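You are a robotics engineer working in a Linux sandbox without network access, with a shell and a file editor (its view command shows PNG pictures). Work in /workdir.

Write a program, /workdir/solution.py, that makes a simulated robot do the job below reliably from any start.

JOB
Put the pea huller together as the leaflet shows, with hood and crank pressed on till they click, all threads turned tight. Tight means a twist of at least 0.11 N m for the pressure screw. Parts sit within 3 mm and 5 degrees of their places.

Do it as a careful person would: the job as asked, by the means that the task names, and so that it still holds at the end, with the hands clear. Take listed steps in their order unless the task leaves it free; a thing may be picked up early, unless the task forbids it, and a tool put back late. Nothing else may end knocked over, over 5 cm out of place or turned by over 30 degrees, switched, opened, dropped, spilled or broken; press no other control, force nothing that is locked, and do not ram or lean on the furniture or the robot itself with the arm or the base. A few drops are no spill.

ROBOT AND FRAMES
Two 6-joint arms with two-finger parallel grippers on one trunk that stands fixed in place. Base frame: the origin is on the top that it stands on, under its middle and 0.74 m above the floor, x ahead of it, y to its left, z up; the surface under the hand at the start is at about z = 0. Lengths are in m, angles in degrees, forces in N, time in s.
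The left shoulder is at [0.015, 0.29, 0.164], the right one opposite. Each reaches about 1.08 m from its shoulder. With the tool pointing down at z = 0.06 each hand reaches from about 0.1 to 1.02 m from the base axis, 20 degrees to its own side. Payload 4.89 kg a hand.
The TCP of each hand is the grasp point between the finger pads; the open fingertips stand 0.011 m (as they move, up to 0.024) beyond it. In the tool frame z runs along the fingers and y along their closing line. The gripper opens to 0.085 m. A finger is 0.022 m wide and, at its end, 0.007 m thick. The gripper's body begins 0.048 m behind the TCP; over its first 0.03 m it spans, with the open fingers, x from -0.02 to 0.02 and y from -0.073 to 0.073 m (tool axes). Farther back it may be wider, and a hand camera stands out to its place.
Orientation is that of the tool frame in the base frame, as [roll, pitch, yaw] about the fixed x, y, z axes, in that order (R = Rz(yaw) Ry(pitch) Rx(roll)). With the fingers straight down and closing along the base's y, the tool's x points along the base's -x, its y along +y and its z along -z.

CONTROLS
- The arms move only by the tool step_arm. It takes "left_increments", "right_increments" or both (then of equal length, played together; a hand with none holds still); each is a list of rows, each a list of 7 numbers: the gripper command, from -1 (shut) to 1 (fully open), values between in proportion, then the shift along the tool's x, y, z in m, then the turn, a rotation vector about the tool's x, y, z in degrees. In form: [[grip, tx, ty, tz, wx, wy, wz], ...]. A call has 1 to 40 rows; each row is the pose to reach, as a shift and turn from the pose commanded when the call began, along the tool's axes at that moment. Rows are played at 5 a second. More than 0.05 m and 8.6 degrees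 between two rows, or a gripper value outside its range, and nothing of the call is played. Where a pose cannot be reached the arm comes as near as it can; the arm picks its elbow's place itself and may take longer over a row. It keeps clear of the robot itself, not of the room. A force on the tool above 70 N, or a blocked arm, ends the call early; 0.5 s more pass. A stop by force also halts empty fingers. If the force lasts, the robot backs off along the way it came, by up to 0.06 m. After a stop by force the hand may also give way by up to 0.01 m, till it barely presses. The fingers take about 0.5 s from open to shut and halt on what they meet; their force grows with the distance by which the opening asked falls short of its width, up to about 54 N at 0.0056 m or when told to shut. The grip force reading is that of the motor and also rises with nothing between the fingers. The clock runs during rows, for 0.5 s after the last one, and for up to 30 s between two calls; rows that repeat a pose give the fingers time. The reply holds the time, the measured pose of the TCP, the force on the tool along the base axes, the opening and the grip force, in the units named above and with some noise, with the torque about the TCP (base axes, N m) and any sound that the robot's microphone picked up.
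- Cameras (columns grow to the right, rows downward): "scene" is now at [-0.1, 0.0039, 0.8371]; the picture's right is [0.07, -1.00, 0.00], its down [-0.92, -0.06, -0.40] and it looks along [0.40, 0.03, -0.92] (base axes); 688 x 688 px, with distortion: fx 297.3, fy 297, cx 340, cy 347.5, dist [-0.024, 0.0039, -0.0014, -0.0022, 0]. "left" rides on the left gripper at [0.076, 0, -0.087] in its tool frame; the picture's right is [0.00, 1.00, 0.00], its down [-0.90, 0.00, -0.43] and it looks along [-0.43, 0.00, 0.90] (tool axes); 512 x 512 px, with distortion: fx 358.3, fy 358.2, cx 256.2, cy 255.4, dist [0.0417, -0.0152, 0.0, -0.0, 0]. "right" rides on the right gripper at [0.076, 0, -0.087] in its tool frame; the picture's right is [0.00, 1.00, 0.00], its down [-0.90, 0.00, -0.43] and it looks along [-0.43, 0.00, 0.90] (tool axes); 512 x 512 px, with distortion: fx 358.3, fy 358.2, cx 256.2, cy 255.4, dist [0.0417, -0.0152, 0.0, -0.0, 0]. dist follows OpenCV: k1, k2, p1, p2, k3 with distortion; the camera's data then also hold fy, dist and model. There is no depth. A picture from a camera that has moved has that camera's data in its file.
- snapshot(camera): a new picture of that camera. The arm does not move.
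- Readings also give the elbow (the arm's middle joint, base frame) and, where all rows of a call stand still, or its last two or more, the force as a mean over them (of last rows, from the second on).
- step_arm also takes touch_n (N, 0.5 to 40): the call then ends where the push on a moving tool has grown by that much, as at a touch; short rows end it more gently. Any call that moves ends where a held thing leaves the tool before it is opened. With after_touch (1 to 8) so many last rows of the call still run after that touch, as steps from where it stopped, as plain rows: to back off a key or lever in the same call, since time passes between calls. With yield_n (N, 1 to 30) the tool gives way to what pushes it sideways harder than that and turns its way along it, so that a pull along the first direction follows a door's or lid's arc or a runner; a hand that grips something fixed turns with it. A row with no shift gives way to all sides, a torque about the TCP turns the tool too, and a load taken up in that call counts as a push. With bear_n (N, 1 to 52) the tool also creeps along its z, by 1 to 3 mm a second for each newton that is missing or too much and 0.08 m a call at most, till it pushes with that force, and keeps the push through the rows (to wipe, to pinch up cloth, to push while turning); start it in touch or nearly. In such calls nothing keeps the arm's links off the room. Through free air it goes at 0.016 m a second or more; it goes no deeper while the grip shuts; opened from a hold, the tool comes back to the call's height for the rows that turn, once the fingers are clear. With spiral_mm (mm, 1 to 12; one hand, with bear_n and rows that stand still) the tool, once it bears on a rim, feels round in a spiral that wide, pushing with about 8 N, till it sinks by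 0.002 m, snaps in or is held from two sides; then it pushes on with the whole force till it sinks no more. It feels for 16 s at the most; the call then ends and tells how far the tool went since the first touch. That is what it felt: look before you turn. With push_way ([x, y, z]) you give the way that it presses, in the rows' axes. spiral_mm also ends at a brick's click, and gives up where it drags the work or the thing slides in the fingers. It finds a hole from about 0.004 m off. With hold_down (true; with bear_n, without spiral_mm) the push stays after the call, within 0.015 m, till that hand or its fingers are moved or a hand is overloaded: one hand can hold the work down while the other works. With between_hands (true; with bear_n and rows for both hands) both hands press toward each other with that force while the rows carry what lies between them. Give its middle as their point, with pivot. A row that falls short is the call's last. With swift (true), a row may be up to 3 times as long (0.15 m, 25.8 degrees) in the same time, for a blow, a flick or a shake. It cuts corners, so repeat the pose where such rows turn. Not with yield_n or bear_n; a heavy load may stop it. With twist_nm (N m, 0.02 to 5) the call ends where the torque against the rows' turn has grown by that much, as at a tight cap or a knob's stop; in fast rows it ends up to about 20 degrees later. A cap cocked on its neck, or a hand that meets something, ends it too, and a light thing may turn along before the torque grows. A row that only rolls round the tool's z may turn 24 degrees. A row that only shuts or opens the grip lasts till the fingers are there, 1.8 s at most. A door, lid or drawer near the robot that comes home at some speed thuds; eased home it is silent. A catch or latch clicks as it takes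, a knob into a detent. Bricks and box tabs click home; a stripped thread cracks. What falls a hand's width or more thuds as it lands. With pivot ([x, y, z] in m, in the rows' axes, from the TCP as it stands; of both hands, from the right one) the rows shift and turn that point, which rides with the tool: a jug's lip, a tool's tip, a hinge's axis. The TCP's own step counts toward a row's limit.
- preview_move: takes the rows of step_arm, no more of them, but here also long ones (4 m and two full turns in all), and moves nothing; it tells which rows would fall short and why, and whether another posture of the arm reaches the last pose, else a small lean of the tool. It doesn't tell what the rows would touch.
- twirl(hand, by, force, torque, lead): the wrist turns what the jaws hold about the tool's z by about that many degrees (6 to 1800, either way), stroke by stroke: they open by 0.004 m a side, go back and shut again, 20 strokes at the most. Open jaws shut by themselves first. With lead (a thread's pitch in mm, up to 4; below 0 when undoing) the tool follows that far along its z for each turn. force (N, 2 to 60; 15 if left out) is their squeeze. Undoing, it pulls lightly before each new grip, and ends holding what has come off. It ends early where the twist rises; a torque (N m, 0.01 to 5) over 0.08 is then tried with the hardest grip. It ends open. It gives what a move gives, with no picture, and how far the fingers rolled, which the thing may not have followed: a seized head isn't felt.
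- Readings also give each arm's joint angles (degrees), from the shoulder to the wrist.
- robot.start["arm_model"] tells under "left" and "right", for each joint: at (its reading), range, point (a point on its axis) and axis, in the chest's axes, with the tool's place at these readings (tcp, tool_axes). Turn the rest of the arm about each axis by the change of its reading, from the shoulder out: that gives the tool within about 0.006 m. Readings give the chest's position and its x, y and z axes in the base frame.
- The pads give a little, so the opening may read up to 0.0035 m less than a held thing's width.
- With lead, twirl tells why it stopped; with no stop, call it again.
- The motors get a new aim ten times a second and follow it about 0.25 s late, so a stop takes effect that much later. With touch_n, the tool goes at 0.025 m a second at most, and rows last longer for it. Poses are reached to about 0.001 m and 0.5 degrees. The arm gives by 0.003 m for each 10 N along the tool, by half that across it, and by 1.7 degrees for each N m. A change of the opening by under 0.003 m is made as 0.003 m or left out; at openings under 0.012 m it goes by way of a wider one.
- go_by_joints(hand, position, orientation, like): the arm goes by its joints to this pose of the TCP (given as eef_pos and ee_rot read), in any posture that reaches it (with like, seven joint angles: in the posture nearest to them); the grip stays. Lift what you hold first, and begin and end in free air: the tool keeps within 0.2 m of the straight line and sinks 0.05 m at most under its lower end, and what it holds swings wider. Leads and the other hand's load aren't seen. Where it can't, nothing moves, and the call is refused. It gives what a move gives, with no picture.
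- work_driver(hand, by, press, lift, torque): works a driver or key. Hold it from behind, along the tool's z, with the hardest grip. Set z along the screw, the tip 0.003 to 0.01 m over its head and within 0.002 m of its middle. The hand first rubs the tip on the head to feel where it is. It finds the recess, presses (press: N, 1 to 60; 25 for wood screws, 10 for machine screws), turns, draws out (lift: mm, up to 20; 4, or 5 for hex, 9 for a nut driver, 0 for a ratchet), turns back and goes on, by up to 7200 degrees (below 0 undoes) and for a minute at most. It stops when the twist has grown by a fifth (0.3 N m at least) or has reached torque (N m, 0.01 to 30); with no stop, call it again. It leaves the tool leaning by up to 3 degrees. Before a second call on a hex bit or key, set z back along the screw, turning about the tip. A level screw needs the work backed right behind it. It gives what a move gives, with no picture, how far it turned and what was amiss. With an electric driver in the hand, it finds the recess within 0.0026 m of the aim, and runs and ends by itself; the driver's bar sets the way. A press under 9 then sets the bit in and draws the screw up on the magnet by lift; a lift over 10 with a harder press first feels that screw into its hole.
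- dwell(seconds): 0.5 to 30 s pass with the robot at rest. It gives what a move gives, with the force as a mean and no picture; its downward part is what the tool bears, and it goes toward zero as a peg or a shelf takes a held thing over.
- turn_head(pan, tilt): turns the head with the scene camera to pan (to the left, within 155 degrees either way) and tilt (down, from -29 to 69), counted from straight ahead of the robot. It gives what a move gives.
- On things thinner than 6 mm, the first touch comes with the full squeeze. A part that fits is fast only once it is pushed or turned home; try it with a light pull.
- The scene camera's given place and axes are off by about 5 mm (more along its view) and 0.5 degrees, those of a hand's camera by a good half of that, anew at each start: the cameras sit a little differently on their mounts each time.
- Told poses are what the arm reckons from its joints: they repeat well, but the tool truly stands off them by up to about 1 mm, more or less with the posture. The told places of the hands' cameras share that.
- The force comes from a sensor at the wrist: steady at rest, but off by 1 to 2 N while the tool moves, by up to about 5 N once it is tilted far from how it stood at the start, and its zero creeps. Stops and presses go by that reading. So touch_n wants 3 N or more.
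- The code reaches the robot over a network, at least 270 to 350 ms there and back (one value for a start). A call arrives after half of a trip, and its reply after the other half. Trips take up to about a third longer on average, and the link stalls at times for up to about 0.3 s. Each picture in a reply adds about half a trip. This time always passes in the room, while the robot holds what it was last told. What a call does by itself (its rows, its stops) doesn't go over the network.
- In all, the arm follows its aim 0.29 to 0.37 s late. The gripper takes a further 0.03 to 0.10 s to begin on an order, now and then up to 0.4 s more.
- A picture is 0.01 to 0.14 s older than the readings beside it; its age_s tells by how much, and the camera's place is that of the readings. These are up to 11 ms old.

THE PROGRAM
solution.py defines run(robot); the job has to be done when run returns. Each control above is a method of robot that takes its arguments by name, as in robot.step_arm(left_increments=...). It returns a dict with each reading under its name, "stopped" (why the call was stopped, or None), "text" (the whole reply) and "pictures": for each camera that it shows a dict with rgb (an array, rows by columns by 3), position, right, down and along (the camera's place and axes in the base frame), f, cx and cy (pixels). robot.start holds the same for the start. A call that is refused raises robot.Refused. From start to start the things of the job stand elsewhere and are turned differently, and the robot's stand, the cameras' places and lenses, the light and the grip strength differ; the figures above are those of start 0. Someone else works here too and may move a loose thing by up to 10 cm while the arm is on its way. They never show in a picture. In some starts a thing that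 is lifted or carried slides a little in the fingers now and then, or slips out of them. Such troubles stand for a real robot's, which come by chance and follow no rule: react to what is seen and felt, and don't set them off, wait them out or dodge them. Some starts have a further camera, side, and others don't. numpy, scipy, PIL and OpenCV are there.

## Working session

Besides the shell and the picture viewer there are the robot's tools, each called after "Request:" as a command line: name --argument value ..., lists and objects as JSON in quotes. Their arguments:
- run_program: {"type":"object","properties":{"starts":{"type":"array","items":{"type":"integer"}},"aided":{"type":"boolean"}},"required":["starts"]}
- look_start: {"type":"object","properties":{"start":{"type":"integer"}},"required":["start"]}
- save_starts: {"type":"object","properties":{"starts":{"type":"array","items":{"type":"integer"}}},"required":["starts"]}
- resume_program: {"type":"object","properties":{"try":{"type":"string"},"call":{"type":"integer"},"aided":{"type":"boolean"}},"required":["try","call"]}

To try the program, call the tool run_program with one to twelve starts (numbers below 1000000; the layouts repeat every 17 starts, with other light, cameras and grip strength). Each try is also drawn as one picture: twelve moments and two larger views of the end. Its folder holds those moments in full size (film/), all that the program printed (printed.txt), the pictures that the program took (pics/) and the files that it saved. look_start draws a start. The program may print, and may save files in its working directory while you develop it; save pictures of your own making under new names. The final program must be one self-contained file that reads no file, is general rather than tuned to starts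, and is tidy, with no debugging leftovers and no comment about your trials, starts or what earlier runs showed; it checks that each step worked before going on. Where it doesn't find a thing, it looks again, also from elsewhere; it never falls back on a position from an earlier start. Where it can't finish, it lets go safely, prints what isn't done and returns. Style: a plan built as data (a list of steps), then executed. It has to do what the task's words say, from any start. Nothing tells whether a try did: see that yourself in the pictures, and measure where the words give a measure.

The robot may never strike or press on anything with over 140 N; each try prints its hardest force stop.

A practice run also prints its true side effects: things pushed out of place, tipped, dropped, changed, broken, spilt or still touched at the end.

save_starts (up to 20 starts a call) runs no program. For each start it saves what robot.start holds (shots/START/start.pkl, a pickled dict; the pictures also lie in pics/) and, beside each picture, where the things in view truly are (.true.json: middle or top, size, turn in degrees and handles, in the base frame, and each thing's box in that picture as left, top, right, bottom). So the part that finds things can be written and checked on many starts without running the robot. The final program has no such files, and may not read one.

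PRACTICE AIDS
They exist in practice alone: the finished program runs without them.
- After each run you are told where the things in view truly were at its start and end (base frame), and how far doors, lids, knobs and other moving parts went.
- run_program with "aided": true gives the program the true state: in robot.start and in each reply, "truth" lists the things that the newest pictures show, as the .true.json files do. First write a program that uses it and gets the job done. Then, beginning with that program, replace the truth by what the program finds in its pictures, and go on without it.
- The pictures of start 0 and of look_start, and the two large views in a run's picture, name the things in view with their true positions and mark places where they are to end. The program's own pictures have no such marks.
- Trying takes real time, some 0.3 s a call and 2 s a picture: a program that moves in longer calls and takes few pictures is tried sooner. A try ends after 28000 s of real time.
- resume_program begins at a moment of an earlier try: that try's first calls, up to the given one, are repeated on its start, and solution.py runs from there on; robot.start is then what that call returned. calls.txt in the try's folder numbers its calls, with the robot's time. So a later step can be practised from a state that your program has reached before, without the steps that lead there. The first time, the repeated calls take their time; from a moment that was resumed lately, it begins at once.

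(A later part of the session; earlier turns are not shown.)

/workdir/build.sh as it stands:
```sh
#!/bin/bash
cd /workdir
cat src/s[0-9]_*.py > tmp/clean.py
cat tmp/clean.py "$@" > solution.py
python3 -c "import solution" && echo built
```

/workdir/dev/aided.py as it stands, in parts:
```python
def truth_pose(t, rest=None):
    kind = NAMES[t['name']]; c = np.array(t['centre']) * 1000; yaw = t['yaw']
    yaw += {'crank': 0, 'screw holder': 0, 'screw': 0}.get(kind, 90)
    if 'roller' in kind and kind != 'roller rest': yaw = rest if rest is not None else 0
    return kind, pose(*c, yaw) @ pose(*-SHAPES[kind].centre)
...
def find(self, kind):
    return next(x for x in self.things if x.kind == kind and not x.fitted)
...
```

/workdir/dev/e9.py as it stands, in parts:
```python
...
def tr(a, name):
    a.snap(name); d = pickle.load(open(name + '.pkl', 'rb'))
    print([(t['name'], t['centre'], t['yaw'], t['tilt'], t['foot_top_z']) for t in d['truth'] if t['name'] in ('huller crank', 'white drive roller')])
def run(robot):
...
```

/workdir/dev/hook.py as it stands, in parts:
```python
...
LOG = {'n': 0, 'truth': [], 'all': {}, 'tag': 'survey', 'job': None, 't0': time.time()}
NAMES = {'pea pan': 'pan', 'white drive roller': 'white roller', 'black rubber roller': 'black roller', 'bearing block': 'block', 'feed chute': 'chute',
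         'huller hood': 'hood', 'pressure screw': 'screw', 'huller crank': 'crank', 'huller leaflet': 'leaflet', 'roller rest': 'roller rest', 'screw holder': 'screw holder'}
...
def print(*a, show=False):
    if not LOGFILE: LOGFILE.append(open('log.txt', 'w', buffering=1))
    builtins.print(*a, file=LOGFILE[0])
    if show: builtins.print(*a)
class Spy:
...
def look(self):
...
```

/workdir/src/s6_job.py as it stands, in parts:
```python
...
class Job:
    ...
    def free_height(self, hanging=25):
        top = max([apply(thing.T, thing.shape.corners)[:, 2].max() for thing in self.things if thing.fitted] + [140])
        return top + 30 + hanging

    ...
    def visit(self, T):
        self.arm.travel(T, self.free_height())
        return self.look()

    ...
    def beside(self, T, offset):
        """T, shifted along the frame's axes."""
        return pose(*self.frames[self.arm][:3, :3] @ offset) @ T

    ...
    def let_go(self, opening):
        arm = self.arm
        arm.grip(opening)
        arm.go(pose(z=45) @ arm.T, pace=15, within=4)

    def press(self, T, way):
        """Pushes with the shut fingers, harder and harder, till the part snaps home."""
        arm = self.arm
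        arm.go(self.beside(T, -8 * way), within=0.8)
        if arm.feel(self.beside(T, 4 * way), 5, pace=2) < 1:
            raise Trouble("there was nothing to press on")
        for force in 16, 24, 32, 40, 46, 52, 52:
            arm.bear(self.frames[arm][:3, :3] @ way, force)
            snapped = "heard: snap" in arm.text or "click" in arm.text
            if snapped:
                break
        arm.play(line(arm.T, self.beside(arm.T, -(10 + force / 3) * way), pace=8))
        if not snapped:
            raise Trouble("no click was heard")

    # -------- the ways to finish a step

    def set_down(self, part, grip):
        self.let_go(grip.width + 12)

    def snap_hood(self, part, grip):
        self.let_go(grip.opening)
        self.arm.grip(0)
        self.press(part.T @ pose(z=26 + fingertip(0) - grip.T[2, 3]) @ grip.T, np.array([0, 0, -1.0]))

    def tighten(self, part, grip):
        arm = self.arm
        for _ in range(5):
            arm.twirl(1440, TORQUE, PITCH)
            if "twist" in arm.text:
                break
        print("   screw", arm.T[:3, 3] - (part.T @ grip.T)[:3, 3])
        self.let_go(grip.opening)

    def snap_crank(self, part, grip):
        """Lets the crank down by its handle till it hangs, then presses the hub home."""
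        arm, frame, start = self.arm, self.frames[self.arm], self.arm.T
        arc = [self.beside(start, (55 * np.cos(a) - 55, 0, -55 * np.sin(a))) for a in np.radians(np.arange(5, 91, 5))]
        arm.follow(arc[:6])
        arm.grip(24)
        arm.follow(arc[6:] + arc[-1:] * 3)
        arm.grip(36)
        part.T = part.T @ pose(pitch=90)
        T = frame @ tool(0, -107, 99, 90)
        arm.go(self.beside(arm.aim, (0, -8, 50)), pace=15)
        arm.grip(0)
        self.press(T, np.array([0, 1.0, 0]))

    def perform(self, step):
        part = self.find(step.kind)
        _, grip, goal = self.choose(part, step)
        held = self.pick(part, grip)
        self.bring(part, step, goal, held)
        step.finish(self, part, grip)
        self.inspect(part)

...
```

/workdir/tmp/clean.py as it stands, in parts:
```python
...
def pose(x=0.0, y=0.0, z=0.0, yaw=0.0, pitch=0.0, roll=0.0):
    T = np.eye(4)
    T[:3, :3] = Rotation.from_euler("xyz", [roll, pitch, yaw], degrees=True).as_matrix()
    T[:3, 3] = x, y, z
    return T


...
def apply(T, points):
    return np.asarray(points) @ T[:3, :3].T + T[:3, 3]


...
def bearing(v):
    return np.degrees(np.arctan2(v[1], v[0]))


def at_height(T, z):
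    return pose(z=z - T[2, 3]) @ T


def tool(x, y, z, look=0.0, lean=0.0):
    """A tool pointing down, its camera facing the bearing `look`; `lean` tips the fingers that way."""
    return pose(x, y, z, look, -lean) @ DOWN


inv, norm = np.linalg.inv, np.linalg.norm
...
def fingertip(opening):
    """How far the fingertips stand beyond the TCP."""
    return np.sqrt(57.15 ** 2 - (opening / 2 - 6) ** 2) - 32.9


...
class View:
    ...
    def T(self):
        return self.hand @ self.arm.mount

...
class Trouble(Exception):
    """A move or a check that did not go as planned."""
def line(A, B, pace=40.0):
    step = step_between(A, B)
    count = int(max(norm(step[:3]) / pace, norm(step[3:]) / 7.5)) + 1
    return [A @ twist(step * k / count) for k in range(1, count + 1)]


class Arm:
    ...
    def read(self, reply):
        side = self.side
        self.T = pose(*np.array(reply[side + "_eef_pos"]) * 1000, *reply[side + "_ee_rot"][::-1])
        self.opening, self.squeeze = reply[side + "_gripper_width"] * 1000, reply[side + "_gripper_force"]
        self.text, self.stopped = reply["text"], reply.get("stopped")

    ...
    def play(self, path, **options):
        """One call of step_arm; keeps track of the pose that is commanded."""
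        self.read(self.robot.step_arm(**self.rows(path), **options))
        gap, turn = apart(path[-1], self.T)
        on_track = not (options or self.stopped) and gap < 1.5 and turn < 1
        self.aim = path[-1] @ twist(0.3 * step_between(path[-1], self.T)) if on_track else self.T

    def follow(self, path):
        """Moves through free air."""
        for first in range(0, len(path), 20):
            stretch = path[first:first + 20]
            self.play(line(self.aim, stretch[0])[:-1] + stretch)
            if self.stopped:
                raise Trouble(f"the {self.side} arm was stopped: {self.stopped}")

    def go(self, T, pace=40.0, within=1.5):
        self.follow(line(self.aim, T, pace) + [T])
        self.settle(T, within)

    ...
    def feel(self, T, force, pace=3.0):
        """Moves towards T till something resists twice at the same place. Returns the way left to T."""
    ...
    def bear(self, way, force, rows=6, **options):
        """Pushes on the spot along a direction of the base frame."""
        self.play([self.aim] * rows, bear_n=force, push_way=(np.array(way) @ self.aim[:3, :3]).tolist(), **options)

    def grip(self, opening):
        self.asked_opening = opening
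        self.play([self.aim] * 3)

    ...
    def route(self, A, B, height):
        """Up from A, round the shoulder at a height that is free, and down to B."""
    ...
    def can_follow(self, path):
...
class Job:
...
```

```bash
cd /workdir && cut -c1-150 runs/019*/log.txt | grep "^\["
```

```text
[1] 774s l n6 {'bear_n': 16} [ 344.6 -174.8   99.1] [-180.    11.4  -89.5] F[  0.9 -15.2  -1.7] w20.1/49
[3] 777s l n6 {'bear_n': 24} [ 345.2 -173.7   99.7] [-179.8   11.2  -89.4] F[  3.  -21.3  -2.4] w20.1/49 heard: snap
[5] 780s l n3  [ 345.4 -174.3   99.3] [-179.7   11.2  -89.6] F[ 0.4 -0.6  0.1] w30.4/0
[7] 782s l n3  [ 345.4 -174.3   99.4] [-179.7   11.2  -89.6] F[ 0.4 -0.5 -0.1] w60.4/0
[9] 785s l n5  [ 344.3 -180.9  138. ] [180.   12.3 -90.2] F[-0.4 -0.4 -0.4] w60.4/0
[11] 788s r n0 {'seconds': 1.3} [-269.7 -780.5  380.5] [179.9   0.   40. ] F[-0.5 -0.3  0.2] w85.1/0
[13] 790s r n0 {'seconds': 1.3} [-269.7 -780.5  380.5] [179.9   0.   40. ] F[-0.2 -0.3  0.4] w85.1/0
[15] 793s r n0 {'seconds': 1.3} [-269.7 -780.5  380.5] [179.9   0.   40. ] F[-0.4 -0.2  0.1] w85.1/0
```

```bash
cd /workdir && cat > dev/x1.py <<'E'
def tr(a, tag, kinds=('crank', 'white roller', 'hood')):
    LOG['tag'] = tag; v = a.look(); print(tag, a.T[:3, 3], [(np.array(t['centre']) * 1000, t['yaw'], t['tilt']) for t in v.truth if NAMES[t['name']] in kinds], show=True)
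def run(robot):
    robot = Spy(robot); job = Job(robot); R, L = job.arms
    L.asked_opening = 0; T0 = L.T
    for f in (16, 24, 32, 40, 46, 52):
        L.bear((0, 1, 0), f)
        if 'heard' in L.text: break
    L.grip(30); L.play([L.aim] * 2); L.grip(0); T0 = L.T
    arc = [pose(55 * np.cos(a) - 55, 0, -55 * np.sin(a)) @ T0 for a in np.radians(np.arange(5, 91, 5))]
    for k in range(0, 6, 2): L.play(arc[k:k + 2]); tr(L, 'arc')
    L.grip(23.5)
    for k in range(6, 18, 3): L.play([pose(-1.7) @ T for T in arc[k:k + 3]]); tr(L, 'arc')
    L.grip(36); tr(L, 'open')
    L.play(line(L.T, pose(0, -12, 60) @ L.T, 10)); tr(L, 'up')
E
./build.sh dev/aided.py dev/hook.py dev/x1.py
```

```text
built
```

Request:
resume_program --try "017_start2" --call 307 --aided true

```text
start 2: the program ran to its end; ended at 805 s after 24 calls; force stops 0; side effects: none; picture: runs/020_start2/film.png
truly, at the start (base frame, m): pea pan middle [0.358, 0.135, 0.018], turned 160.0 degrees; white drive roller middle [0.305, -0.269, 0.023], turned 64.0 degrees; black rubber roller middle [0.37, -0.268, 0.023], turned 5.0 degrees; bearing block middle [0.406, -0.078, 0.015], turned -5.0 degrees; bearing block middle [0.471, -0.335, 0.015], turned -57.0 degrees; feed chute middle [0.199, 0.158, 0.019], turned -154.0 degrees; huller hood middle [0.351, 0.272, 0.013], turned 177.0 degrees; pressure screw middle [0.186, -0.144, 0.014], turned 174.0 degrees; pressure screw middle [0.392, -0.496, 0.014], turned 142.0 degrees; huller crank middle [0.114, -0.22, 0.01], turned 5.0 degrees; huller leaflet middle [0.604, -0.054, 0.133], turned -80.0 degrees; screw holder middle [0.315, -0.415, 0.009], turned 0.0 degrees
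truly, at the end (base frame, m): pea pan middle [0.203, -0.051, 0.026], turned -90.0 degrees; white drive roller middle [0.29, -0.061, 0.08], turned 180.0 degrees; black rubber roller middle [0.29, -0.049, 0.11], turned 0.0 degrees; bearing block middle [0.29, -0.107, 0.131], turned -90.0 degrees; feed chute middle [0.235, -0.05, 0.086], turned -90.0 degrees; huller hood middle [0.29, -0.05, 0.141], turned -90.0 degrees; pressure screw middle [0.29, -0.107, 0.161], turned -88.0 degrees; pressure screw middle [0.29, 0.007, 0.161], turned -89.0 degrees; huller crank middle [0.29, -0.157, 0.052], turned 0.0 degrees; roller rest middle [0.339, -0.263, 0.007], turned -100.0 degrees; screw holder middle [0.315, -0.415, 0.009], turned 0.0 degrees; huller leaflet middle [0.604, -0.054, 0.133], turned -80.0 degrees
arc [ 344.6 -173.5   93. ] [(array([290., -61.,  80.]), 4.0, 90), (array([290., -50., 141.]), -90.0, 0), (array([ 318., -157.,   76.]), 0.0, 90)]
arc [ 342.7 -173.1   81.4] [(array([290., -61.,  80.]), 177.0, 90), (array([290., -50., 141.]), -90.0, 0), (array([ 317., -157.,   71.]), 1.0, 91)]
arc [ 338.8 -172.6   71.2] [(array([290., -61.,  80.]), 179.0, 90), (array([290., -50., 141.]), -90.0, 0), (array([ 315., -157.,   67.]), 1.0, 91)]
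arc [ 325.2 -168.1   57.4] [(array([290., -61.,  80.]), 180.0, 90), (array([290., -50., 141.]), -90.0, 0), (array([ 309., -157.,   60.]), 0.0, 90)]
arc [ 316.6 -174.1   52.4] [(array([290., -61.,  80.]), 180.0, 90), (array([290., -50., 141.]), -90.0, 0), (array([ 304., -157.,   57.]), 0.0, 90)]
arc [ 302.2 -173.5   46.2] [(array([290., -61.,  80.]), 180.0, 90), (array([290., -50., 141.]), -90.0, 0), (array([ 297., -157.,   54.]), 0.0, 90)]
arc [ 288.9 -174.5   45.3] [(array([290., -61.,  80.]), 180.0, 90), (array([290., -50., 141.]), -90.0, 0), (array([ 290., -157.,   52.]), 0.0, 90)]
open [ 288.7 -174.5   45.2] [(array([290., -61.,  80.]), 180.0, 90), (array([290., -50., 141.]), -90.0, 0), (array([ 290., -157.,   52.]), 0.0, 90)]
up [ 288.7 -186.8  105.1] [(array([290., -61.,  80.]), 180.0, 90), (array([290., -50., 141.]), -90.0, 0), (array([ 290., -157.,   52.]), 0.0, 90)]
```

```bash
cd /workdir && cut -c1-150 runs/020*/log.txt | grep "^\["
```

```text
[1] 774s l n6 {'bear_n': 16} [ 344.6 -174.8   99.1] [-180.    11.4  -89.5] F[  0.9 -15.2  -1.7] w20.1/49
[2] 776s l n6 {'bear_n': 24} [ 345.3 -173.5  100.1] [-179.7   11.   -89.4] F[  3.9 -24.5  -3.1] w20.1/49 heard: snap
[3] 779s l n3  [ 345.4 -174.1   99.6] [-179.6   11.1  -89.6] F[-0.4  0.  -0.6] w30.4/0
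[4] 780s l n2  [ 345.4 -174.1   99.6] [-179.6   11.1  -89.6] F[-0.3 -0.4 -0.8] w30.4/0
[5] 782s l n3  [ 345.3 -174.    99.8] [-179.7   11.1  -89.6] F[-1.3 -0.2  0.4] w20.1/49
[6] 784s l n2  [ 344.6 -173.5   93. ] [-179.9   10.9  -89.7] F[  3.3 -22.2   5.2] w19.8/49
[8] 786s l n2  [ 342.7 -173.1   81.4] [179.8  11.6 -89.9] F[  6.  -20.1   7. ] w20.1/48
[10] 788s l n2  [ 338.8 -172.6   71.2] [-179.8   11.5  -89.9] F[  7.1 -17.6   3.7] w20.1/49
[12] 791s l n3  [ 338.4 -172.7   71. ] [-179.9   11.2  -90. ] F[ 1.  -0.5  0.3] w23.2/0
[13] 792s l n3  [ 325.2 -168.1   57.4] [-179.7   12.   -90. ] F[ 0.7  0.  -0.3] w23.2/0
[15] 794s l n3  [ 316.6 -174.1   52.4] [-179.4   10.9  -89.4] F[ 1.7 -0.7 -0.1] w23.2/0
[17] 797s l n3  [ 302.2 -173.5   46.2] [-179.9   11.   -89.5] F[ 1.8  0.4 -0.4] w23.2/1
[19] 799s l n3  [ 288.9 -174.5   45.3] [-179.9   11.   -89.5] F[ 1.7 -0.1 -0.5] w23.2/0
[21] 801s l n3  [ 288.7 -174.5   45.2] [-179.9   11.   -89.5] F[ 0.8 -0.3 -0.1] w36.5/0
[23] 804s l n7  [ 288.7 -186.8  105.1] [-179.9   11.   -89.5] F[ 0.  -0.1 -1.1] w36.5/0
```

```bash
cd /workdir && python3 - <<'E'
p='src/s6_job.py'; s=open(p).read()
a=s.index('    def press(self, T, way):'); b=s.index('    # -------- the ways to finish')
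s=s[:a]+'''    def press(self, way):
        """Pushes harder and harder till the part snaps home."""
        for force in 16, 24, 32, 40, 46, 52, 52:
            self.arm.bear(self.frames[self.arm][:3, :3] @ way, force)
            if "snap" in self.arm.text:
                return True
        return False

'''+s[b:]
a=s.index('    def snap_hood'); b=s.index('    def tighten')
s=s[:a]+'''    def snap_hood(self, part, grip):
        arm, T = self.arm, part.T @ pose(z=26 + fingertip(0) - grip.T[2, 3]) @ grip.T
        self.let_go(grip.opening)
        arm.grip(0)
        arm.go(pose(z=8) @ T, within=0.8)
        arm.feel(pose(z=-4) @ T, 5, pace=2)
        snapped = self.press((0, 0, -1))
        arm.play(line(arm.T, pose(z=30) @ arm.T, pace=8))
        if not snapped:
            raise Trouble("the hood did not click")

'''+s[b:]
a=s.index('    def snap_crank'); b=s.index('    def perform')
s=s[:a]+'''    def snap_crank(self, part, grip):
        """Pushes the crank home by its handle, then turns it till it hangs down."""
        arm, start = self.arm, self.arm.T
        snapped = self.press((0, 1, 0))
        arm.grip(32)
        arm.play(line(arm.T, self.beside(arm.T, (0, -16, 0)), pace=8))
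        if not snapped:
            raise Trouble("the crank did not click")
        start = part.T @ grip.T
        arm.go(start)
        arm.grip(0)
        arc = [self.beside(start, (55 * np.cos(a) - 55, 0, -55 * np.sin(a))) for a in np.radians(np.arange(5, 91, 5))]
        arm.follow(arc[:6])
        arm.grip(23.5)
        arm.follow([self.beside(T, (-1.7, 0, 0)) for T in arc[6:] + arc[-1:] * 2])
        arm.grip(36)
        part.T = part.T @ pose(pitch=90)
        arm.go(self.beside(arm.aim, (0, -12, 60)), pace=15)

'''+s[b:]
open(p,'w').write(s)
E
cat >> dev/aided.py <<'E'
_perform = Job.perform
def perform(self, step):
    for attempt in range(6):
        part = self.find(step.kind)
        try:
            _perform(self, step); print('OK', step.kind, show=attempt > 0); return
        except Trouble as e:
            arm = self.arm; at = arm.T[:3, 3]; part.fitted = False
            arm.asked_opening = min(arm.opening + 20, 85); arm.play(line(arm.T, at_height(arm.T, max(arm.T[2, 3], self.free_height()))))
            arm.asked_opening = 85; arm.play([arm.aim] * 5)
            LOG['tag'] = 'lost_' + step.kind.replace(' ', ''); v = self.look()
            c = [t for t in v.truth if NAMES[t['name']] == step.kind and not any(x is not part and x.kind == step.kind and norm(apply(x.T, x.shape.centre) - np.array(t['centre']) * 1000) < 6 for x in self.things)]
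            print('LOST', step.kind, str(e)[-90:].split(';')[0], 'tcp', at, [(np.array(t['centre']) * 1000, t['yaw'], t['tilt'], t['foot_top_z']) for t in c], show=True)
            t = c[0] if c else None
            if t:
                for look in (0, 90):
                    U = tool(*np.array(t['centre'][:2]) * 1000, 230, look + 15) @ pose(-20, 0, 0)
                    if arm.can_follow(arm.route(arm.aim, U, self.free_height())): self.visit(U)
            if t and t['foot_top_z'][0] < 0.001 and t['tilt'] < 3 and 'roller' not in step.kind or t and 'roller' in step.kind and abs(t['centre'][2] - 0.023) < 0.002:
                part.T = truth_pose(t, bearing(part.T[:2, 0]))[1]
            else:
                part.T = pose(2000); part.fitted = True; return
Job.perform = perform
E
./build.sh dev/aided.py dev/hook.py
```

```text
built
```

Request:
run_program --starts '[1,3,4,7,8,9,10,11]' --aided true

```text
start 1: the program ran to its end; ended at 736 s after 295 calls; force stops 0; side effects: none; picture: runs/021_start1/film.png
truly, at the start (base frame, m): pea pan middle [0.33, 0.078, 0.018], turned -16.0 degrees; white drive roller middle [0.288, -0.322, 0.023], turned 74.0 degrees; black rubber roller middle [0.352, -0.31, 0.023], turned 15.0 degrees; bearing block middle [0.393, -0.084, 0.015], turned 57.0 degrees; bearing block middle [0.402, -0.594, 0.015], turned 31.0 degrees; feed chute middle [0.141, 0.117, 0.019], turned -23.0 degrees; huller hood middle [0.444, 0.262, 0.013], turned 2.0 degrees; pressure screw middle [0.436, -0.292, 0.014], turned -29.0 degrees; pressure screw middle [0.35, -0.576, 0.014], turned 169.0 degrees; huller crank middle [0.08, -0.186, 0.01], turned 33.0 degrees; huller leaflet middle [0.609, -0.07, 0.133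], turned -102.0 degrees; screw holder middle [0.315, -0.465, 0.009], turned 0.0 degrees
truly, at the end (base frame, m): pea pan middle [0.202, -0.099, 0.026], turned -90.0 degrees; white drive roller middle [0.29, -0.113, 0.08], turned 180.0 degrees; black rubber roller middle [0.29, -0.099, 0.11], turned 180.0 degrees; bearing block middle [0.29, -0.156, 0.131], turned -90.0 degrees; bearing block middle [0.327, -0.648, 0.011], turned 27.0 degrees; feed chute middle [0.235, -0.1, 0.086], turned -90.0 degrees; huller hood middle [0.29, -0.1, 0.141], turned -90.0 degrees; pressure screw middle [0.29, -0.157, 0.161], turned 4.0 degrees; pressure screw middle [0.29, -0.043, 0.161], turned 0.0 degrees; huller crank middle [0.08, -0.186, 0.01], turned 33.0 degrees
LOST block the fingers met something over the block tcp [ 340.1 -635.8   43.8] [(array([ 327., -648.,   11.]), 27.0, 90, [0.0, 0.021])]
LOST chute w 4 (right hand): the held thing left the tool tcp [139.2 115.  213.6] [(array([133., 112.,  19.]), -27.0, 0, [0.0, 0.038])]
OK chute
LOST crank no grip reaches the crank tcp [-269.1  780.9  380.2] [(array([  80., -186.,   10.]), 33.0, 90, [0.0, 0.02])]

start 3: the program ran to its end; ended at 798 s after 329 calls; force stops 0; side effects: none; picture: runs/021_start3/film.png
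truly, at the start (base frame, m): pea pan middle [0.125, 0.176, 0.018], turned 167.0 degrees; white drive roller middle [0.288, -0.239, 0.023], turned 68.0 degrees; black rubber roller middle [0.353, -0.234, 0.023], turned 9.0 degrees; bearing block middle [0.116, -0.077, 0.015], turned 162.0 degrees; bearing block middle [0.221, -0.26, 0.015], turned -19.0 degrees; feed chute middle [0.274, 0.214, 0.019], turned -4.0 degrees; huller hood middle [0.434, 0.352, 0.013], turned 38.0 degrees; pressure screw middle [0.46, -0.174, 0.014], turned 159.0 degrees; pressure screw middle [0.343, -0.428, 0.014], turned 7.0 degrees; huller crank middle [0.144, -0.164, 0.01], turned -9.0 degrees; huller leaflet middle [0.617, 0.003, 0.133], turned -96.0 degrees; screw holder middle [0.315, -0.365, 0.009], turned 0.0 degrees
truly, at the end (base frame, m): pea pan middle [0.202, -0.001, 0.026], turned -90.0 degrees; white drive roller middle [0.291, -0.012, 0.08], turned -180.0 degrees; black rubber roller middle [0.29, 0.0, 0.11], turned -180.0 degrees; bearing block middle [0.29, -0.057, 0.131], turned 90.0 degrees; feed chute middle [0.214, -0.024, 0.042], turned -97.0 degrees; huller hood middle [0.29, 0.0, 0.141], turned -90.0 degrees; pressure screw middle [0.29, -0.057, 0.161], turned 91.0 degrees; pressure screw middle [0.29, 0.057, 0.161], turned 1.0 degrees; huller crank middle [0.145, -0.163, 0.01], turned -7.0 degrees
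LOST chute the chute stopped 25.1 mm short of its place tcp [231.2  -1.8 140.5] [(array([214., -24.,  42.]), -97.0, 166, [0.008, 0.077])]
LOST crank ow 5 (left hand): the held thing left the tool tcp [ 169.2 -185.9   57.8] [(array([ 145., -163.,   10.]), -7.0, 90, [0.0, 0.02])]

start 4: the program ran to its end; ended at 887 s after 378 calls; force stops 0; side effects: none; picture: runs/021_start4/film.png
truly, at the start (base frame, m): pea pan middle [0.26, 0.168, 0.018], turned -25.0 degrees; white drive roller middle [0.302, -0.198, 0.023], turned 77.0 degrees; black rubber roller middle [0.365, -0.183, 0.023], turned 18.0 degrees; bearing block middle [0.465, -0.271, 0.015], turned -55.0 degrees; bearing block middle [0.212, -0.423, 0.015], turned 64.0 degrees; feed chute middle [0.037, 0.272, 0.019], turned -18.0 degrees; huller hood middle [0.353, 0.382, 0.013], turned 99.0 degrees; pressure screw middle [0.459, -0.386, 0.014], turned -66.0 degrees; pressure screw middle [0.118, -0.188, 0.014], turned -159.0 degrees; huller crank middle [0.203, -0.17, 0.01], turned -18.0 degrees; huller leaflet middle [0.592, 0.021, 0.133], turned -88.0 degrees; screw holder middle [0.315, -0.365, 0.009], turned 0.0 degrees; roller rest middle [0.333, -0.185, 0.007], turned -87.0 degrees
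truly, at the end (base frame, m): pea pan middle [0.194, -0.002, 0.031], turned -89.0 degrees; white drive roller middle [0.29, -0.011, 0.08], turned 180.0 degrees; black rubber roller middle [0.29, 0.001, 0.11], turned 0.0 degrees; bearing block middle [0.29, -0.056, 0.131], turned -90.0 degrees; feed chute middle [0.235, 0.0, 0.086], turned -90.0 degrees; huller hood middle [0.29, 0.0, 0.141], turned -90.0 degrees; pressure screw middle [0.29, -0.057, 0.161], turned 2.0 degrees; pressure screw middle [0.29, 0.057, 0.161], turned -174.0 degrees; huller crank middle [0.29, -0.107, 0.052], turned 179.0 degrees
LOST pan ow 6 (left hand): the held thing left the tool tcp [120.6  -0.1  90.7] [(array([194.,  -2.,  31.]), -89.0, 4, [0.008, 0.053])]
LOST chute the chute stopped 3.9 mm short of its place tcp [230.8  -0.7 118.9] [(array([235.,   0.,  86.]), -90.0, 3, [0.065, 0.107])]
LOST hood ow 6 (left hand): the held thing left the tool tcp [358.4 117.9 225.2] [(array([370., 151.,  13.]), -15.0, 0, [0.0, 0.026])]
OK hood

start 7: the program ran to its end; ended at 728 s after 334 calls; force stops 0; side effects: none; picture: runs/021_start7/film.png
truly, at the start (base frame, m): pea pan middle [0.391, 0.165, 0.018], turned 20.0 degrees; white drive roller middle [0.301, -0.237, 0.023], turned 77.0 degrees; black rubber roller middle [0.364, -0.222, 0.023], turned 18.0 degrees; bearing block middle [0.354, -0.104, 0.015], turned 55.0 degrees; bearing block middle [0.113, -0.062, 0.015], turned -2.0 degrees; feed chute middle [0.167, 0.296, 0.019], turned -76.0 degrees; huller hood middle [0.355, 0.372, 0.013], turned -85.0 degrees; pressure screw middle [0.433, -0.445, 0.014], turned 131.0 degrees; huller crank middle [0.169, -0.14, 0.01], turned 10.0 degrees; huller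 leaflet middle [0.603, 0.097, 0.133], turned -92.0 degrees; roller rest middle [0.332, -0.224, 0.007], turned -87.0 degrees; screw holder middle [0.315, -0.365, 0.009], turned 0.0 degrees
truly, at the end (base frame, m): pea pan middle [0.203, -0.001, 0.026], turned -90.0 degrees; white drive roller middle [0.29, -0.011, 0.08], turned 180.0 degrees; bearing block middle [0.29, -0.056, 0.131], turned -90.0 degrees; bearing block middle [0.29, 0.057, 0.131], turned -90.0 degrees; feed chute middle [0.235, 0.0, 0.086], turned -90.0 degrees; huller hood middle [0.29, 0.0, 0.141], turned 90.0 degrees; pressure screw middle [0.29, -0.057, 0.161], turned 175.0 degrees; pressure screw middle [0.266, -0.424, 0.014], turned 40.0 degrees; huller crank middle [0.29, -0.107, 0.052], turned 27.0 degrees
LOST screw no grip reaches the screw tcp [289.9 -56.8 292.3] [(array([ 266., -424.,   14.]), 40.0, 0, [0.0, 0.028])]
LOST screw no grip reaches the screw tcp [ 260.2 -404.9  229.5] [(array([ 266., -424.,   14.]), 40.0, 0, [0.0, 0.028])]
LOST screw no grip reaches the screw tcp [ 260.5 -404.4  229.6] [(array([ 266., -424.,   14.]), 40.0, 0, [0.0, 0.028])]
LOST screw no grip reaches the screw tcp [ 260.8 -404.4  229.8] [(array([ 266., -424.,   14.]), 40.0, 0, [0.0, 0.028])]
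LOST screw no grip reaches the screw tcp [ 260.7 -405.2  230. ] [(array([ 266., -424.,   14.]), 40.0, 0, [0.0, 0.028])]
LOST screw no grip reaches the screw tcp [ 261.1 -404.6  230.1] [(array([ 266., -424.,   14.]), 40.0, 0, [0.0, 0.028])]

start 8: the program ran to its end; ended at 802 s after 334 calls; force stops 0; side effects: none; picture: runs/021_start8/film.png
truly, at the start (base frame, m): pea pan middle [0.324, 0.196, 0.018], turned 73.0 degrees; white drive roller middle [0.283, -0.243, 0.023], turned 76.0 degrees; black rubber roller middle [0.347, -0.229, 0.023], turned 18.0 degrees; bearing block middle [0.373, -0.107, 0.015], turned 49.0 degrees; bearing block middle [0.43, -0.319, 0.015], turned 166.0 degrees; feed chute middle [0.096, 0.163, 0.019], turned 67.0 degrees; huller hood middle [0.372, 0.349, 0.013], turned -127.0 degrees; pressure screw middle [0.078, -0.148, 0.014], turned -131.0 degrees; pressure screw middle [0.191, -0.279, 0.014], turned 117.0 degrees; huller crank middle [0.171, -0.127, 0.01], turned -6.0 degrees; huller leaflet middle [0.592, -0.042, 0.133], turned -97.0 degrees
truly, at the end (base frame, m): pea pan middle [0.203, -0.001, 0.026], turned -90.0 degrees; white drive roller middle [0.29, -0.011, 0.08], turned 180.0 degrees; black rubber roller middle [0.29, 0.001, 0.11], turned 0.0 degrees; bearing block middle [0.29, -0.056, 0.131], turned -90.0 degrees; feed chute middle [0.235, 0.0, 0.086], turned -90.0 degrees; huller hood middle [0.29, 0.0, 0.141], turned -90.0 degrees; pressure screw middle [0.29, -0.057, 0.161], turned -91.0 degrees; pressure screw middle [0.29, 0.057, 0.161], turned -175.0 degrees; huller crank middle [0.289, -0.107, 0.052], turned 180.0 degrees
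LOST hood ow 5 (left hand): the held thing left the tool tcp [373.5 348.1 216.3] [(array([393., 325.,  13.]), -119.0, 0, [0.0, 0.026])]
LOST hood w 11 (left hand): the held thing left the tool tcp [377.8 154.  225.2] [(array([380., 223.,  13.]), -116.0, 0, [0.0, 0.026])]
OK hood

start 9: the program ran to its end; ended at 832 s after 378 calls; force stops 0; side effects: none; picture: runs/021_start9/film.png
truly, at the start (base frame, m): pea pan middle [0.297, 0.325, 0.018], turned 93.0 degrees; white drive roller middle [0.284, -0.078, 0.023], turned 74.0 degrees; black rubber roller middle [0.348, -0.066, 0.023], turned 15.0 degrees; bearing block middle [0.143, -0.087, 0.015], turned 25.0 degrees; bearing block middle [0.203, -0.088, 0.015], turned 134.0 degrees; huller hood middle [0.331, 0.47, 0.013], turned -80.0 degrees; pressure screw middle [0.381, -0.241, 0.014], turned -169.0 degrees; pressure screw middle [0.053, -0.252, 0.014], turned -164.0 degrees; huller crank middle [0.105, -0.002, 0.01], turned 5.0 degrees; huller leaflet middle [0.522, 0.229, 0.133], turned -89.0 degrees; roller rest middle [0.316, -0.066, 0.007], turned -90.0 degrees
truly, at the end (base frame, m): pea pan middle [0.153, 0.15, 0.026], turned -90.0 degrees; white drive roller middle [0.24, 0.139, 0.08], turned 180.0 degrees; feed chute middle [0.185, 0.523, 0.019], turned 14.0 degrees; huller hood middle [0.24, 0.15, 0.141], turned -90.0 degrees; pressure screw middle [0.24, 0.093, 0.161], turned -177.0 degrees; pressure screw middle [0.24, 0.207, 0.161], turned -89.0 degrees; huller crank middle [0.239, 0.043, 0.052], turned 179.0 degrees
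LOST pan w 14 (left hand): the held thing left the tool tcp [288.4 241.1 220. ] [(array([267., 293.,  18.]), 49.0, 0, [0.0, 0.036])]
LOST pan w 6 (right hand): the held thing left the tool tcp [301.9 263.4 219.8] [(array([276., 296.,  18.]), 53.0, 0, [0.0, 0.036])]
OK pan
LOST chute no grip reaches the chute tcp [-269.6 -779.3  380.6] [(array([185., 523.,  19.]), 14.0, 0, [0.0, 0.038])]
LOST chute no grip reaches the chute tcp [-269.  -779.3  381.4] [(array([185., 523.,  19.]), 14.0, 0, [0.0, 0.038])]
LOST chute no grip reaches the chute tcp [-269.  -779.3  381.4] [(array([185., 523.,  19.]), 14.0, 0, [0.0, 0.038])]
LOST chute no grip reaches the chute tcp [-269.  -779.3  381.4] [(array([185., 523.,  19.]), 14.0, 0, [0.0, 0.038])]
LOST chute no grip reaches the chute tcp [-269.  -779.3  381.4] [(array([185., 523.,  19.]), 14.0, 0, [0.0, 0.038])]
LOST chute no grip reaches the chute tcp [-269.  -779.3  381.4] [(array([185., 523.,  19.]), 14.0, 0, [0.0, 0.038])]

start 10: the program ran to its end; ended at 805 s after 348 calls; force stops 0; side effects: none; picture: runs/021_start10/film.png
truly, at the start (base frame, m): pea pan middle [0.248, 0.205, 0.018], turned -106.0 degrees; white drive roller middle [0.283, -0.17, 0.023], turned 76.0 degrees; black rubber roller middle [0.347, -0.156, 0.023], turned 17.0 degrees; bearing block middle [0.416, -0.275, 0.015], turned 16.0 degrees; bearing block middle [0.034, -0.129, 0.015], turned -147.0 degrees; feed chute middle [0.058, 0.217, 0.019], turned -55.0 degrees; huller hood middle [0.335, 0.339, 0.013], turned 15.0 degrees; pressure screw middle [0.156, -0.296, 0.014], turned -104.0 degrees; pressure screw middle [0.373, -0.021, 0.014], turned -3.0 degrees; huller crank middle [0.119, -0.116, 0.01], turned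 34.0 degrees; huller leaflet middle [0.603, 0.05, 0.133], turned -83.0 degrees; roller rest middle [0.315, -0.157, 0.007], turned -88.0 degrees; screw holder middle [0.315, -0.315, 0.009], turned 0.0 degrees
truly, at the end (base frame, m): pea pan middle [0.202, 0.05, 0.026], turned -90.0 degrees; white drive roller middle [0.29, 0.039, 0.08], turned 180.0 degrees; feed chute middle [0.235, 0.05, 0.086], turned -90.0 degrees; huller hood middle [0.29, 0.05, 0.141], turned -90.0 degrees; pressure screw middle [0.29, -0.007, 0.161], turned 21.0 degrees; pressure screw middle [0.29, 0.107, 0.161], turned -90.0 degrees; huller crank middle [0.317, -0.057, 0.073], turned 0.0 degrees
LOST chute the chute stopped 3.8 mm short of its place tcp [232.   49.7 119.1] [(array([235.,  50.,  86.]), -90.0, 3, [0.065, 0.107])]
LOST crank the crank did not click tcp [345.1 -60.3  96.8] [(array([317., -57.,  73.]), 0.0, 90, [0.054, 0.092])]

start 11: the program ran to its end; ended at 778 s after 299 calls; force stops 0; side effects: none; picture: runs/021_start11/film.png
truly, at the start (base frame, m): pea pan middle [0.188, 0.253, 0.018], turned 64.0 degrees; white drive roller middle [0.246, -0.185, 0.023], turned 71.0 degrees; black rubber roller middle [0.31, -0.176, 0.023], turned 13.0 degrees; bearing block middle [0.356, -0.317, 0.015], turned 111.0 degrees; bearing block middle [0.048, -0.225, 0.015], turned 86.0 degrees; feed chute middle [0.033, 0.131, 0.019], turned -68.0 degrees; huller hood middle [0.344, 0.449, 0.013], turned -14.0 degrees; pressure screw middle [0.346, -0.37, 0.014], turned 128.0 degrees; pressure screw middle [0.424, -0.206, 0.014], turned -88.0 degrees; huller crank middle [0.092, -0.139, 0.01], turned -1.0 degrees; huller leaflet middle [0.539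, 0.07, 0.133], turned -97.0 degrees; roller rest middle [0.278, -0.175, 0.007], turned -93.0 degrees
truly, at the end (base frame, m): pea pan middle [0.154, 0.05, 0.026], turned -90.0 degrees; white drive roller middle [0.24, 0.039, 0.08], turned 180.0 degrees; black rubber roller middle [0.24, 0.05, 0.11], turned 0.0 degrees; bearing block middle [0.24, -0.007, 0.131], turned 90.0 degrees; feed chute middle [0.185, 0.05, 0.086], turned -90.0 degrees; huller hood middle [0.24, 0.05, 0.141], turned -90.0 degrees; pressure screw middle [0.24, -0.007, 0.161], turned -86.0 degrees; pressure screw middle [0.24, 0.107, 0.161], turned -88.0 degrees; huller crank middle [0.24, -0.057, 0.052], turned 180.0 degrees
```

```bash
cd /workdir && cat > dev/lg.sh <<'E'
#!/bin/bash
# lg.sh run pattern before after
grep -v "^>> find\|^>> choose\|^>> in_hand" /workdir/runs/$1/log.txt | grep -B${3:-10} -A${4:-2} "$2" | cut -c1-${5:-170} | sed 's/stopped in row \([0-9]*\) (\(left\|right\) hand):/stop\1/'
E
chmod +x dev/lg.sh; dev/lg.sh 021_start1 "LOST block" 17 0; echo; dev/lg.sh 021_start3 "LOST chute" 42 0 | head -24; echo; dev/lg.sh 021_start4 "LOST chute" 40 0 | head -22; echo;  dev/lg.sh 021_start10 "LOST crank" 27 0; grep -c MOVED runs/021*/log.txt runs/017*/printed.txt
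```

```text
OK block
[134] preview every row is in reach
>> pick_block real 254
[135] 266s r n17  [ 400.3 -594.7  150.5] [179.8   0.  121. ] F[-0.1  0.2  0.2] w85.1/0
[136] 268s r n2  [ 401.5 -593.8  149.2] [179.8   0.  121. ] F[-0.6  0.   0.6] w85.1/0
  VIEW v035_pick_block [ 290. -156.  131.] y-90 t3 [ 402. -594.   15.] y31 t0
  fit ['block'] [ 401.4 -593.8    0.2] 120.8 moved [ 0.5  0.4  0.  -0.   0.  -0.2] agree 0.93
[138] 270s r n3  [ 401.3 -593.4   84.4] [-179.8    0.3  120.5] F[-0.1  0.1  0.2] w46.4/0
  VIEW v036_pick_block [ 290. -156.  131.] y-90 t3 [ 338. -638.   16.] y28 t8
!! MOVED block [ 401.4 -593.8    0.2] [ 338.  -638.     1.2]
  fit ['block'] [ 340.3 -635.6    1.2] 119.7 moved [ 1.  -3.1 -0.   0.   0.   1.7] agree 0.62
[140] 272s r n3  [ 339.8 -635.6   78.6] [-179.9    0.3  119.4] F[ 0.1  0.4 -0.3] w36.5/0
[141] 274s r n8 {'touch_n': 8} [ 340.3 -635.7   43.8] [-179.8    0.3  119.4] F[0.4 0.7 0.8] w36.5/0 stop8 TOUCH
[142] 276s r n1 {'touch_n': 8} [ 340.1 -635.8   43.8] [-179.9   -0.1  119.8] F[ 0.4 -0.2  1.2] w36.5/0 stop1 TOUCH
[143] 278s r n4  [ 339.7 -635.5  200.6] [180.    0.1 119.8] F[-0.3  0.2 -0.3] w56.2/0
[144] 280s r n5  [ 339.7 -635.7  200.5] [180.    0.  119.8] F[-0.3  0.3 -0.4] w85.1/0
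  VIEW v037_lost_block [ 290. -156.  131.] y-90 t3 [ 327. -648.   11.] y27 t90
LOST block the fingers met something over the block tcp [ 340.1 -635.8   43.8] [(array([ 327., -648.,   11.]), 27.0, 90, [0.0, 0.021])]

  VIEW v042_in_hand_chute [274. 214.  19.] y-4 t0
  fit ['chute'] [276.  234.5   0.5] 85.6 moved [-0.4 -0.   0.4  0.   0.3 -0. ] agree 0.60
[182] 361s l n4  [273.6 211.4  78. ] [-179.8    0.1  -94.4] F[ 0.3  0.8 -0.9] w12.0/57
>> bring_chute real 348
[183] 366s l n20  [232.1  -0.9 197.6] [-179.9    0.  -180. ] F[ 0.   0.3 -0.5] w12.0/57
[184] 367s l n2  [232.3  -1.5 142. ] [-179.8    0.  -180. ] F[ 0.4  0.3 -0.2] w12.0/57
  VIEW v043_in_hand_chute [235.  -1. 108.] y-90 t0
  fit ['chute'] [254.7  -1.7  90.8] 0.0 moved [-1.6 -0.  -3.2 -0.   2.3 -0. ] agree 0.57
[186] 369s l n2  [232.2  -1.4 141.7] [-179.8    0.  -180. ] F[ 0.4  0.7 -0.2] w12.0/57
[187] 372s l n10 {'touch_n': 8} [232.   -0.6 121.3] [-179.8    0.1 -180. ] F[ 0.7 -0.4  0.3] w12.0/56 stop10 TOUCH
[188] 373s l n3 {'touch_n': 8} [231.9  -0.6 121.2] [-179.8    0.1 -180. ] F[1.  0.  1.6] w12.0/56 stop3 TOUCH
   chute: 5.8 mm short 0 0
[189] 375s l n4  [233.   -2.2 141.2] [ 179.7    0.1 -180. ] F[ 0.1 -0.1 -1.4] w12.0/57
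[190] 376s l n2  [233.1  -2.1 140.8] [ 179.7    0.1 -179.5] F[-0.1 -0.1 -0.9] w12.0/57
[191] 377s l n2  [232.9  -1.1 141.9] [ 179.7    0.1 -180. ] F[ 0.2 -0.2 -1.1] w12.0/57
[192] 380s l n10 {'touch_n': 8} [232.7  -0.8 125.4] [ 179.7    0.1 -180. ] F[-0.2  0.8  2.8] w12.0/56 stop8 TOUCH
[193] 381s l n5 {'touch_n': 8} [232.6  -0.8 125.4] [ 179.8    0.1 -180. ] F[ 0.2 -0.5  0.8] w12.0/56 stop2 TOUCH
   chute: 10.0 mm short 1.2 0
[194] 383s l n3  [231.8  -0.7 140.7] [ 179.9    0.5 -179.8] F[ 4.7  3.2 -3.7] w12.0/56
[195] 384s l n2  [230.2  -1.6 143. ] [-179.9   -0.2 -179.9] F[ 1.9  1.6 -0.2] w12.0/57
[196] 385s l n2  [230.   -1.7 142.6] [-179.9    0.3 -179.9] F[2.6 1.7 3.4] w12.0/57
[197] 387s l n10 {'touch_n': 8} [229.9  -1.2 140.9] [ 180.     0.2 -179.8] F[0.7 1.4 0.6] w12.0/57 stop3 TOUCH
[198] 389s l n10 {'touch_n': 8} [230.8  -1.  127.4] [179.7   0.3 180. ] F[ 3.5  3.3 -0.1] w12.0/57 stop7 TOUCH
[199] 391s l n5 {'touch_n': 8} [231.3  -0.5 124.7] [ 179.9    0.  -180. ] F[ 3.9  3.7 -0.7] w12.0/57 stop4 TOUCH

[192] 370s r n4  [ 35.2 268.3  77.5] [ 179.8   -0.2 -107.6] F[-0.2 -0.5 -1.9] w12.0/43
>> bring_chute real 351
[193] 375s r n20  [231.1   0.2 140.4] [ 179.6   -0.1 -179.3] F[ 0.3 -0.9 -1.4] w12.0/43
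  VIEW v044_in_hand_chute [235.   1. 108.] y-89 t1
  fit ['chute'] [253.7   0.9  90.2] 0.8 moved [-1.6 -0.  -2.7 -0.   1.9 -0. ] agree 0.57
[195] 377s r n2  [231.1   0.4 140.5] [-179.9   -0.1 -179.8] F[ 0.  -1.5 -1.3] w12.0/43
[196] 379s r n2  [231.1   0.4 141.1] [-179.9   -0.1 -179.7] F[ 0.3 -1.5 -1.6] w12.0/43
[197] 380s r n2  [231.1   0.4 141. ] [-179.9   -0.1 -179.7] F[ 0.3 -1.5 -1.6] w12.0/42
[198] 383s r n10 {'touch_n': 8} [230.9  -0.2 119.5] [-179.9    0.  -179.8] F[ 1.4  0.  -1.7] w12.0/43 stop10 TOUCH
[199] 384s r n3 {'touch_n': 8} [230.8  -0.4 119.4] [ 179.9    0.1 -179.8] F[ 1.  -0.1 -1.6] w12.0/43 stop3 TOUCH
   chute: 4.4 mm short 0 0
[200] 386s r n4  [231.3  -0.3 140.6] [ 179.9   -0.4 -179.3] F[ 0.2 -0.8 -1.8] w12.0/43
[201] 387s r n2  [231.4  -0.3 140.6] [ 179.9   -0.4 -179.3] F[ 0.2 -0.8 -1.6] w12.0/43
[202] 389s r n2  [231.5  -0.2 141.2] [ 179.9   -0.4 -179.8] F[ 0.2 -0.8 -1.8] w12.0/43
[203] 392s r n10 {'touch_n': 8} [231.5  -0.2 119.3] [ 179.9   -0.3 -179.8] F[ 0.4 -1.   0. ] w12.0/42 stop10 TOUCH
[204] 393s r n3 {'touch_n': 8} [231.3  -0.2 119.2] [ 179.9   -0.1 -179.8] F[ 0.1 -1.9  0.8] w12.0/42 stop3 TOUCH
   chute: 4.2 mm short 1.2 0
[205] 395s r n4  [229.3  -0.3 141.5] [ 179.9   -0.7 -179.3] F[ 0.4 -1.5 -2.3] w12.0/43
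[206] 396s r n2  [229.4  -0.3 141.4] [ 179.9   -0.6 -179.3] F[ 0.1 -1.4 -2.4] w12.0/43
[207] 398s r n2  [229.4   0.6 140.9] [-179.6   -0.1 -179.8] F[ 0.1 -1.2 -1.4] w12.0/43
[208] 400s r n10 {'touch_n': 8} [230.4  -0.2 119. ] [-179.8    0.3 -179.9] F[ 4.  -0.1 -1.8] w12.0/43 stop10 TOUCH
[209] 402s r n3 {'touch_n': 8} [230.4  -0.3 119. ] [-179.9    0.2 -179.9] F[ 4.4  0.  -1.5] w12.0/43 stop3 TOUCH

[317] 742s r n8 {'touch_n': 8} [ 152.  -115.2   27.4] [-180.    12.   -55.6] F[0.1 0.  1.5] w36.4/0
[318] 744s r n3  [ 152.1 -115.2   27.5] [-179.9   12.   -55.6] F[ 0.5 -1.   2. ] w20.0/56
  VIEW v064_in_hand_crank [ 119. -116.   10.] y34 t90
  fit ['crank'] [  76.2 -101.5   10.1] 34.3 moved [ 0.  -0.2  0.2 -0.1 -0.  -0. ] agree 0.77
[320] 746s r n5  [ 151.8 -115.4   57. ] [-179.9   12.   -55.6] F[ 0.3 -0.2  0.7] w20.0/56
>> bring_crank real 731
[321] 750s r n17  [344.8 -99.7  97.5] [-180.    12.   -89.8] F[ 0.7 -0.4  0.8] w20.0/56
  VIEW v065_in_hand_crank [317. -82.  80.] y0 t90
  fit ['crank'] [289.6 -45.9  79.4] 0.2 moved [-0.  -0.3 -0.7 -0.8  0.   0. ] agree 0.91
[323] 752s r n2  [344.7 -99.7  97.4] [179.9  12.  -89.8] F[ 0.7 -0.5  0.9] w20.0/56
[324] 754s r n2  [ 345.  -100.9   97.4] [179.9  12.  -89.8] F[ 0.8 -0.4  1.1] w20.0/55
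[325] 757s r n10 {'touch_n': 6} [345.6 -76.4  96.7] [179.9  12.  -89.8] F[ 0.9 -2.9  1.1] w20.0/56 stop10 TOUCH
[326] 758s r n2 {'touch_n': 6} [345.2 -75.1  97.1] [179.9  12.  -90. ] F[1.2 0.1 1.1] w20.0/56 heard: snap stop2 TOUCH
[327] 760s r n2 {'touch_n': 6} [345.5 -75.   97.2] [-180.    12.   -89.8] F[ 1.2 -1.3  1.6] w20.0/56 stop2 TOUCH
   crank: 0.6 mm short 0 0
[328] 762s r n6 {'bear_n': 16} [345.6 -74.7  97.2] [-179.9   11.6  -89.7] F[  2.8 -15.5   2.3] w20.0/56
[329] 764s r n6 {'bear_n': 24} [345.8 -74.6  97. ] [-179.9   11.1  -89.7] F[  3.6 -22.4   2.3] w20.0/55
[330] 766s r n6 {'bear_n': 32} [346.  -74.1  97.1] [-179.9   10.5  -89.6] F[  2.7 -32.6   1.1] w20.0/56
[331] 768s r n6 {'bear_n': 40} [346.  -71.3  96.9] [-179.9   10.1  -89.6] F[  3.7 -35.1   0.8] w20.0/56
[332] 770s r n6 {'bear_n': 46} [345.9 -63.6  96.6] [-179.9   10.1  -89.6] F[  5.1 -35.3  -1.4] w20.0/56
[333] 772s r n6 {'bear_n': 52} [346.1 -58.8  96.8] [179.9   9.4 -89.5] F[  2.8 -51.4   0.5] w20.0/56
[334] 775s r n6 {'bear_n': 52} [346.1 -58.8  96.8] [180.    9.4 -89.5] F[  2.7 -51.6   0.7] w20.0/56
[335] 777s r n3  [346.4 -59.4  96.7] [180.    9.3 -89.5] F[ 1.9 -3.   0.8] w32.0/0
[336] 779s r n3  [345.1 -60.3  96.8] [-179.8   11.4  -89.7] F[ 2.2 -2.7  0.4] w32.0/0
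[337] 780s r n4  [345.1 -61.  230.4] [-179.7   11.5  -89.7] F[ 0.8 -0.2  0.7] w52.0/0
[338] 783s r n5  [345.1 -61.1 230.8] [-179.8   11.5  -89.6] F[ 1.2 -0.4  0.4] w84.8/0
  VIEW v066_lost_crank [317. -57.  73.] y0 t90
LOST crank the crank did not click tcp [345.1 -60.3  96.8] [(array([317., -57.,  73.]), 0.0, 90, [0.054, 0.092])]
runs/021_start1/log.txt:1
runs/021_start10/log.txt:0
runs/021_start11/log.txt:0
runs/021_start3/log.txt:0
runs/021_start4/log.txt:0
runs/021_start7/log.txt:0
runs/021_start8/log.txt:0
runs/021_start9/log.txt:0
runs/017_start1/printed.txt:0
runs/017_start2/printed.txt:0
runs/017_start3/printed.txt:0
runs/017_start4/printed.txt:0
runs/017_start5/printed.txt:0
runs/017_start6/printed.txt:0
```

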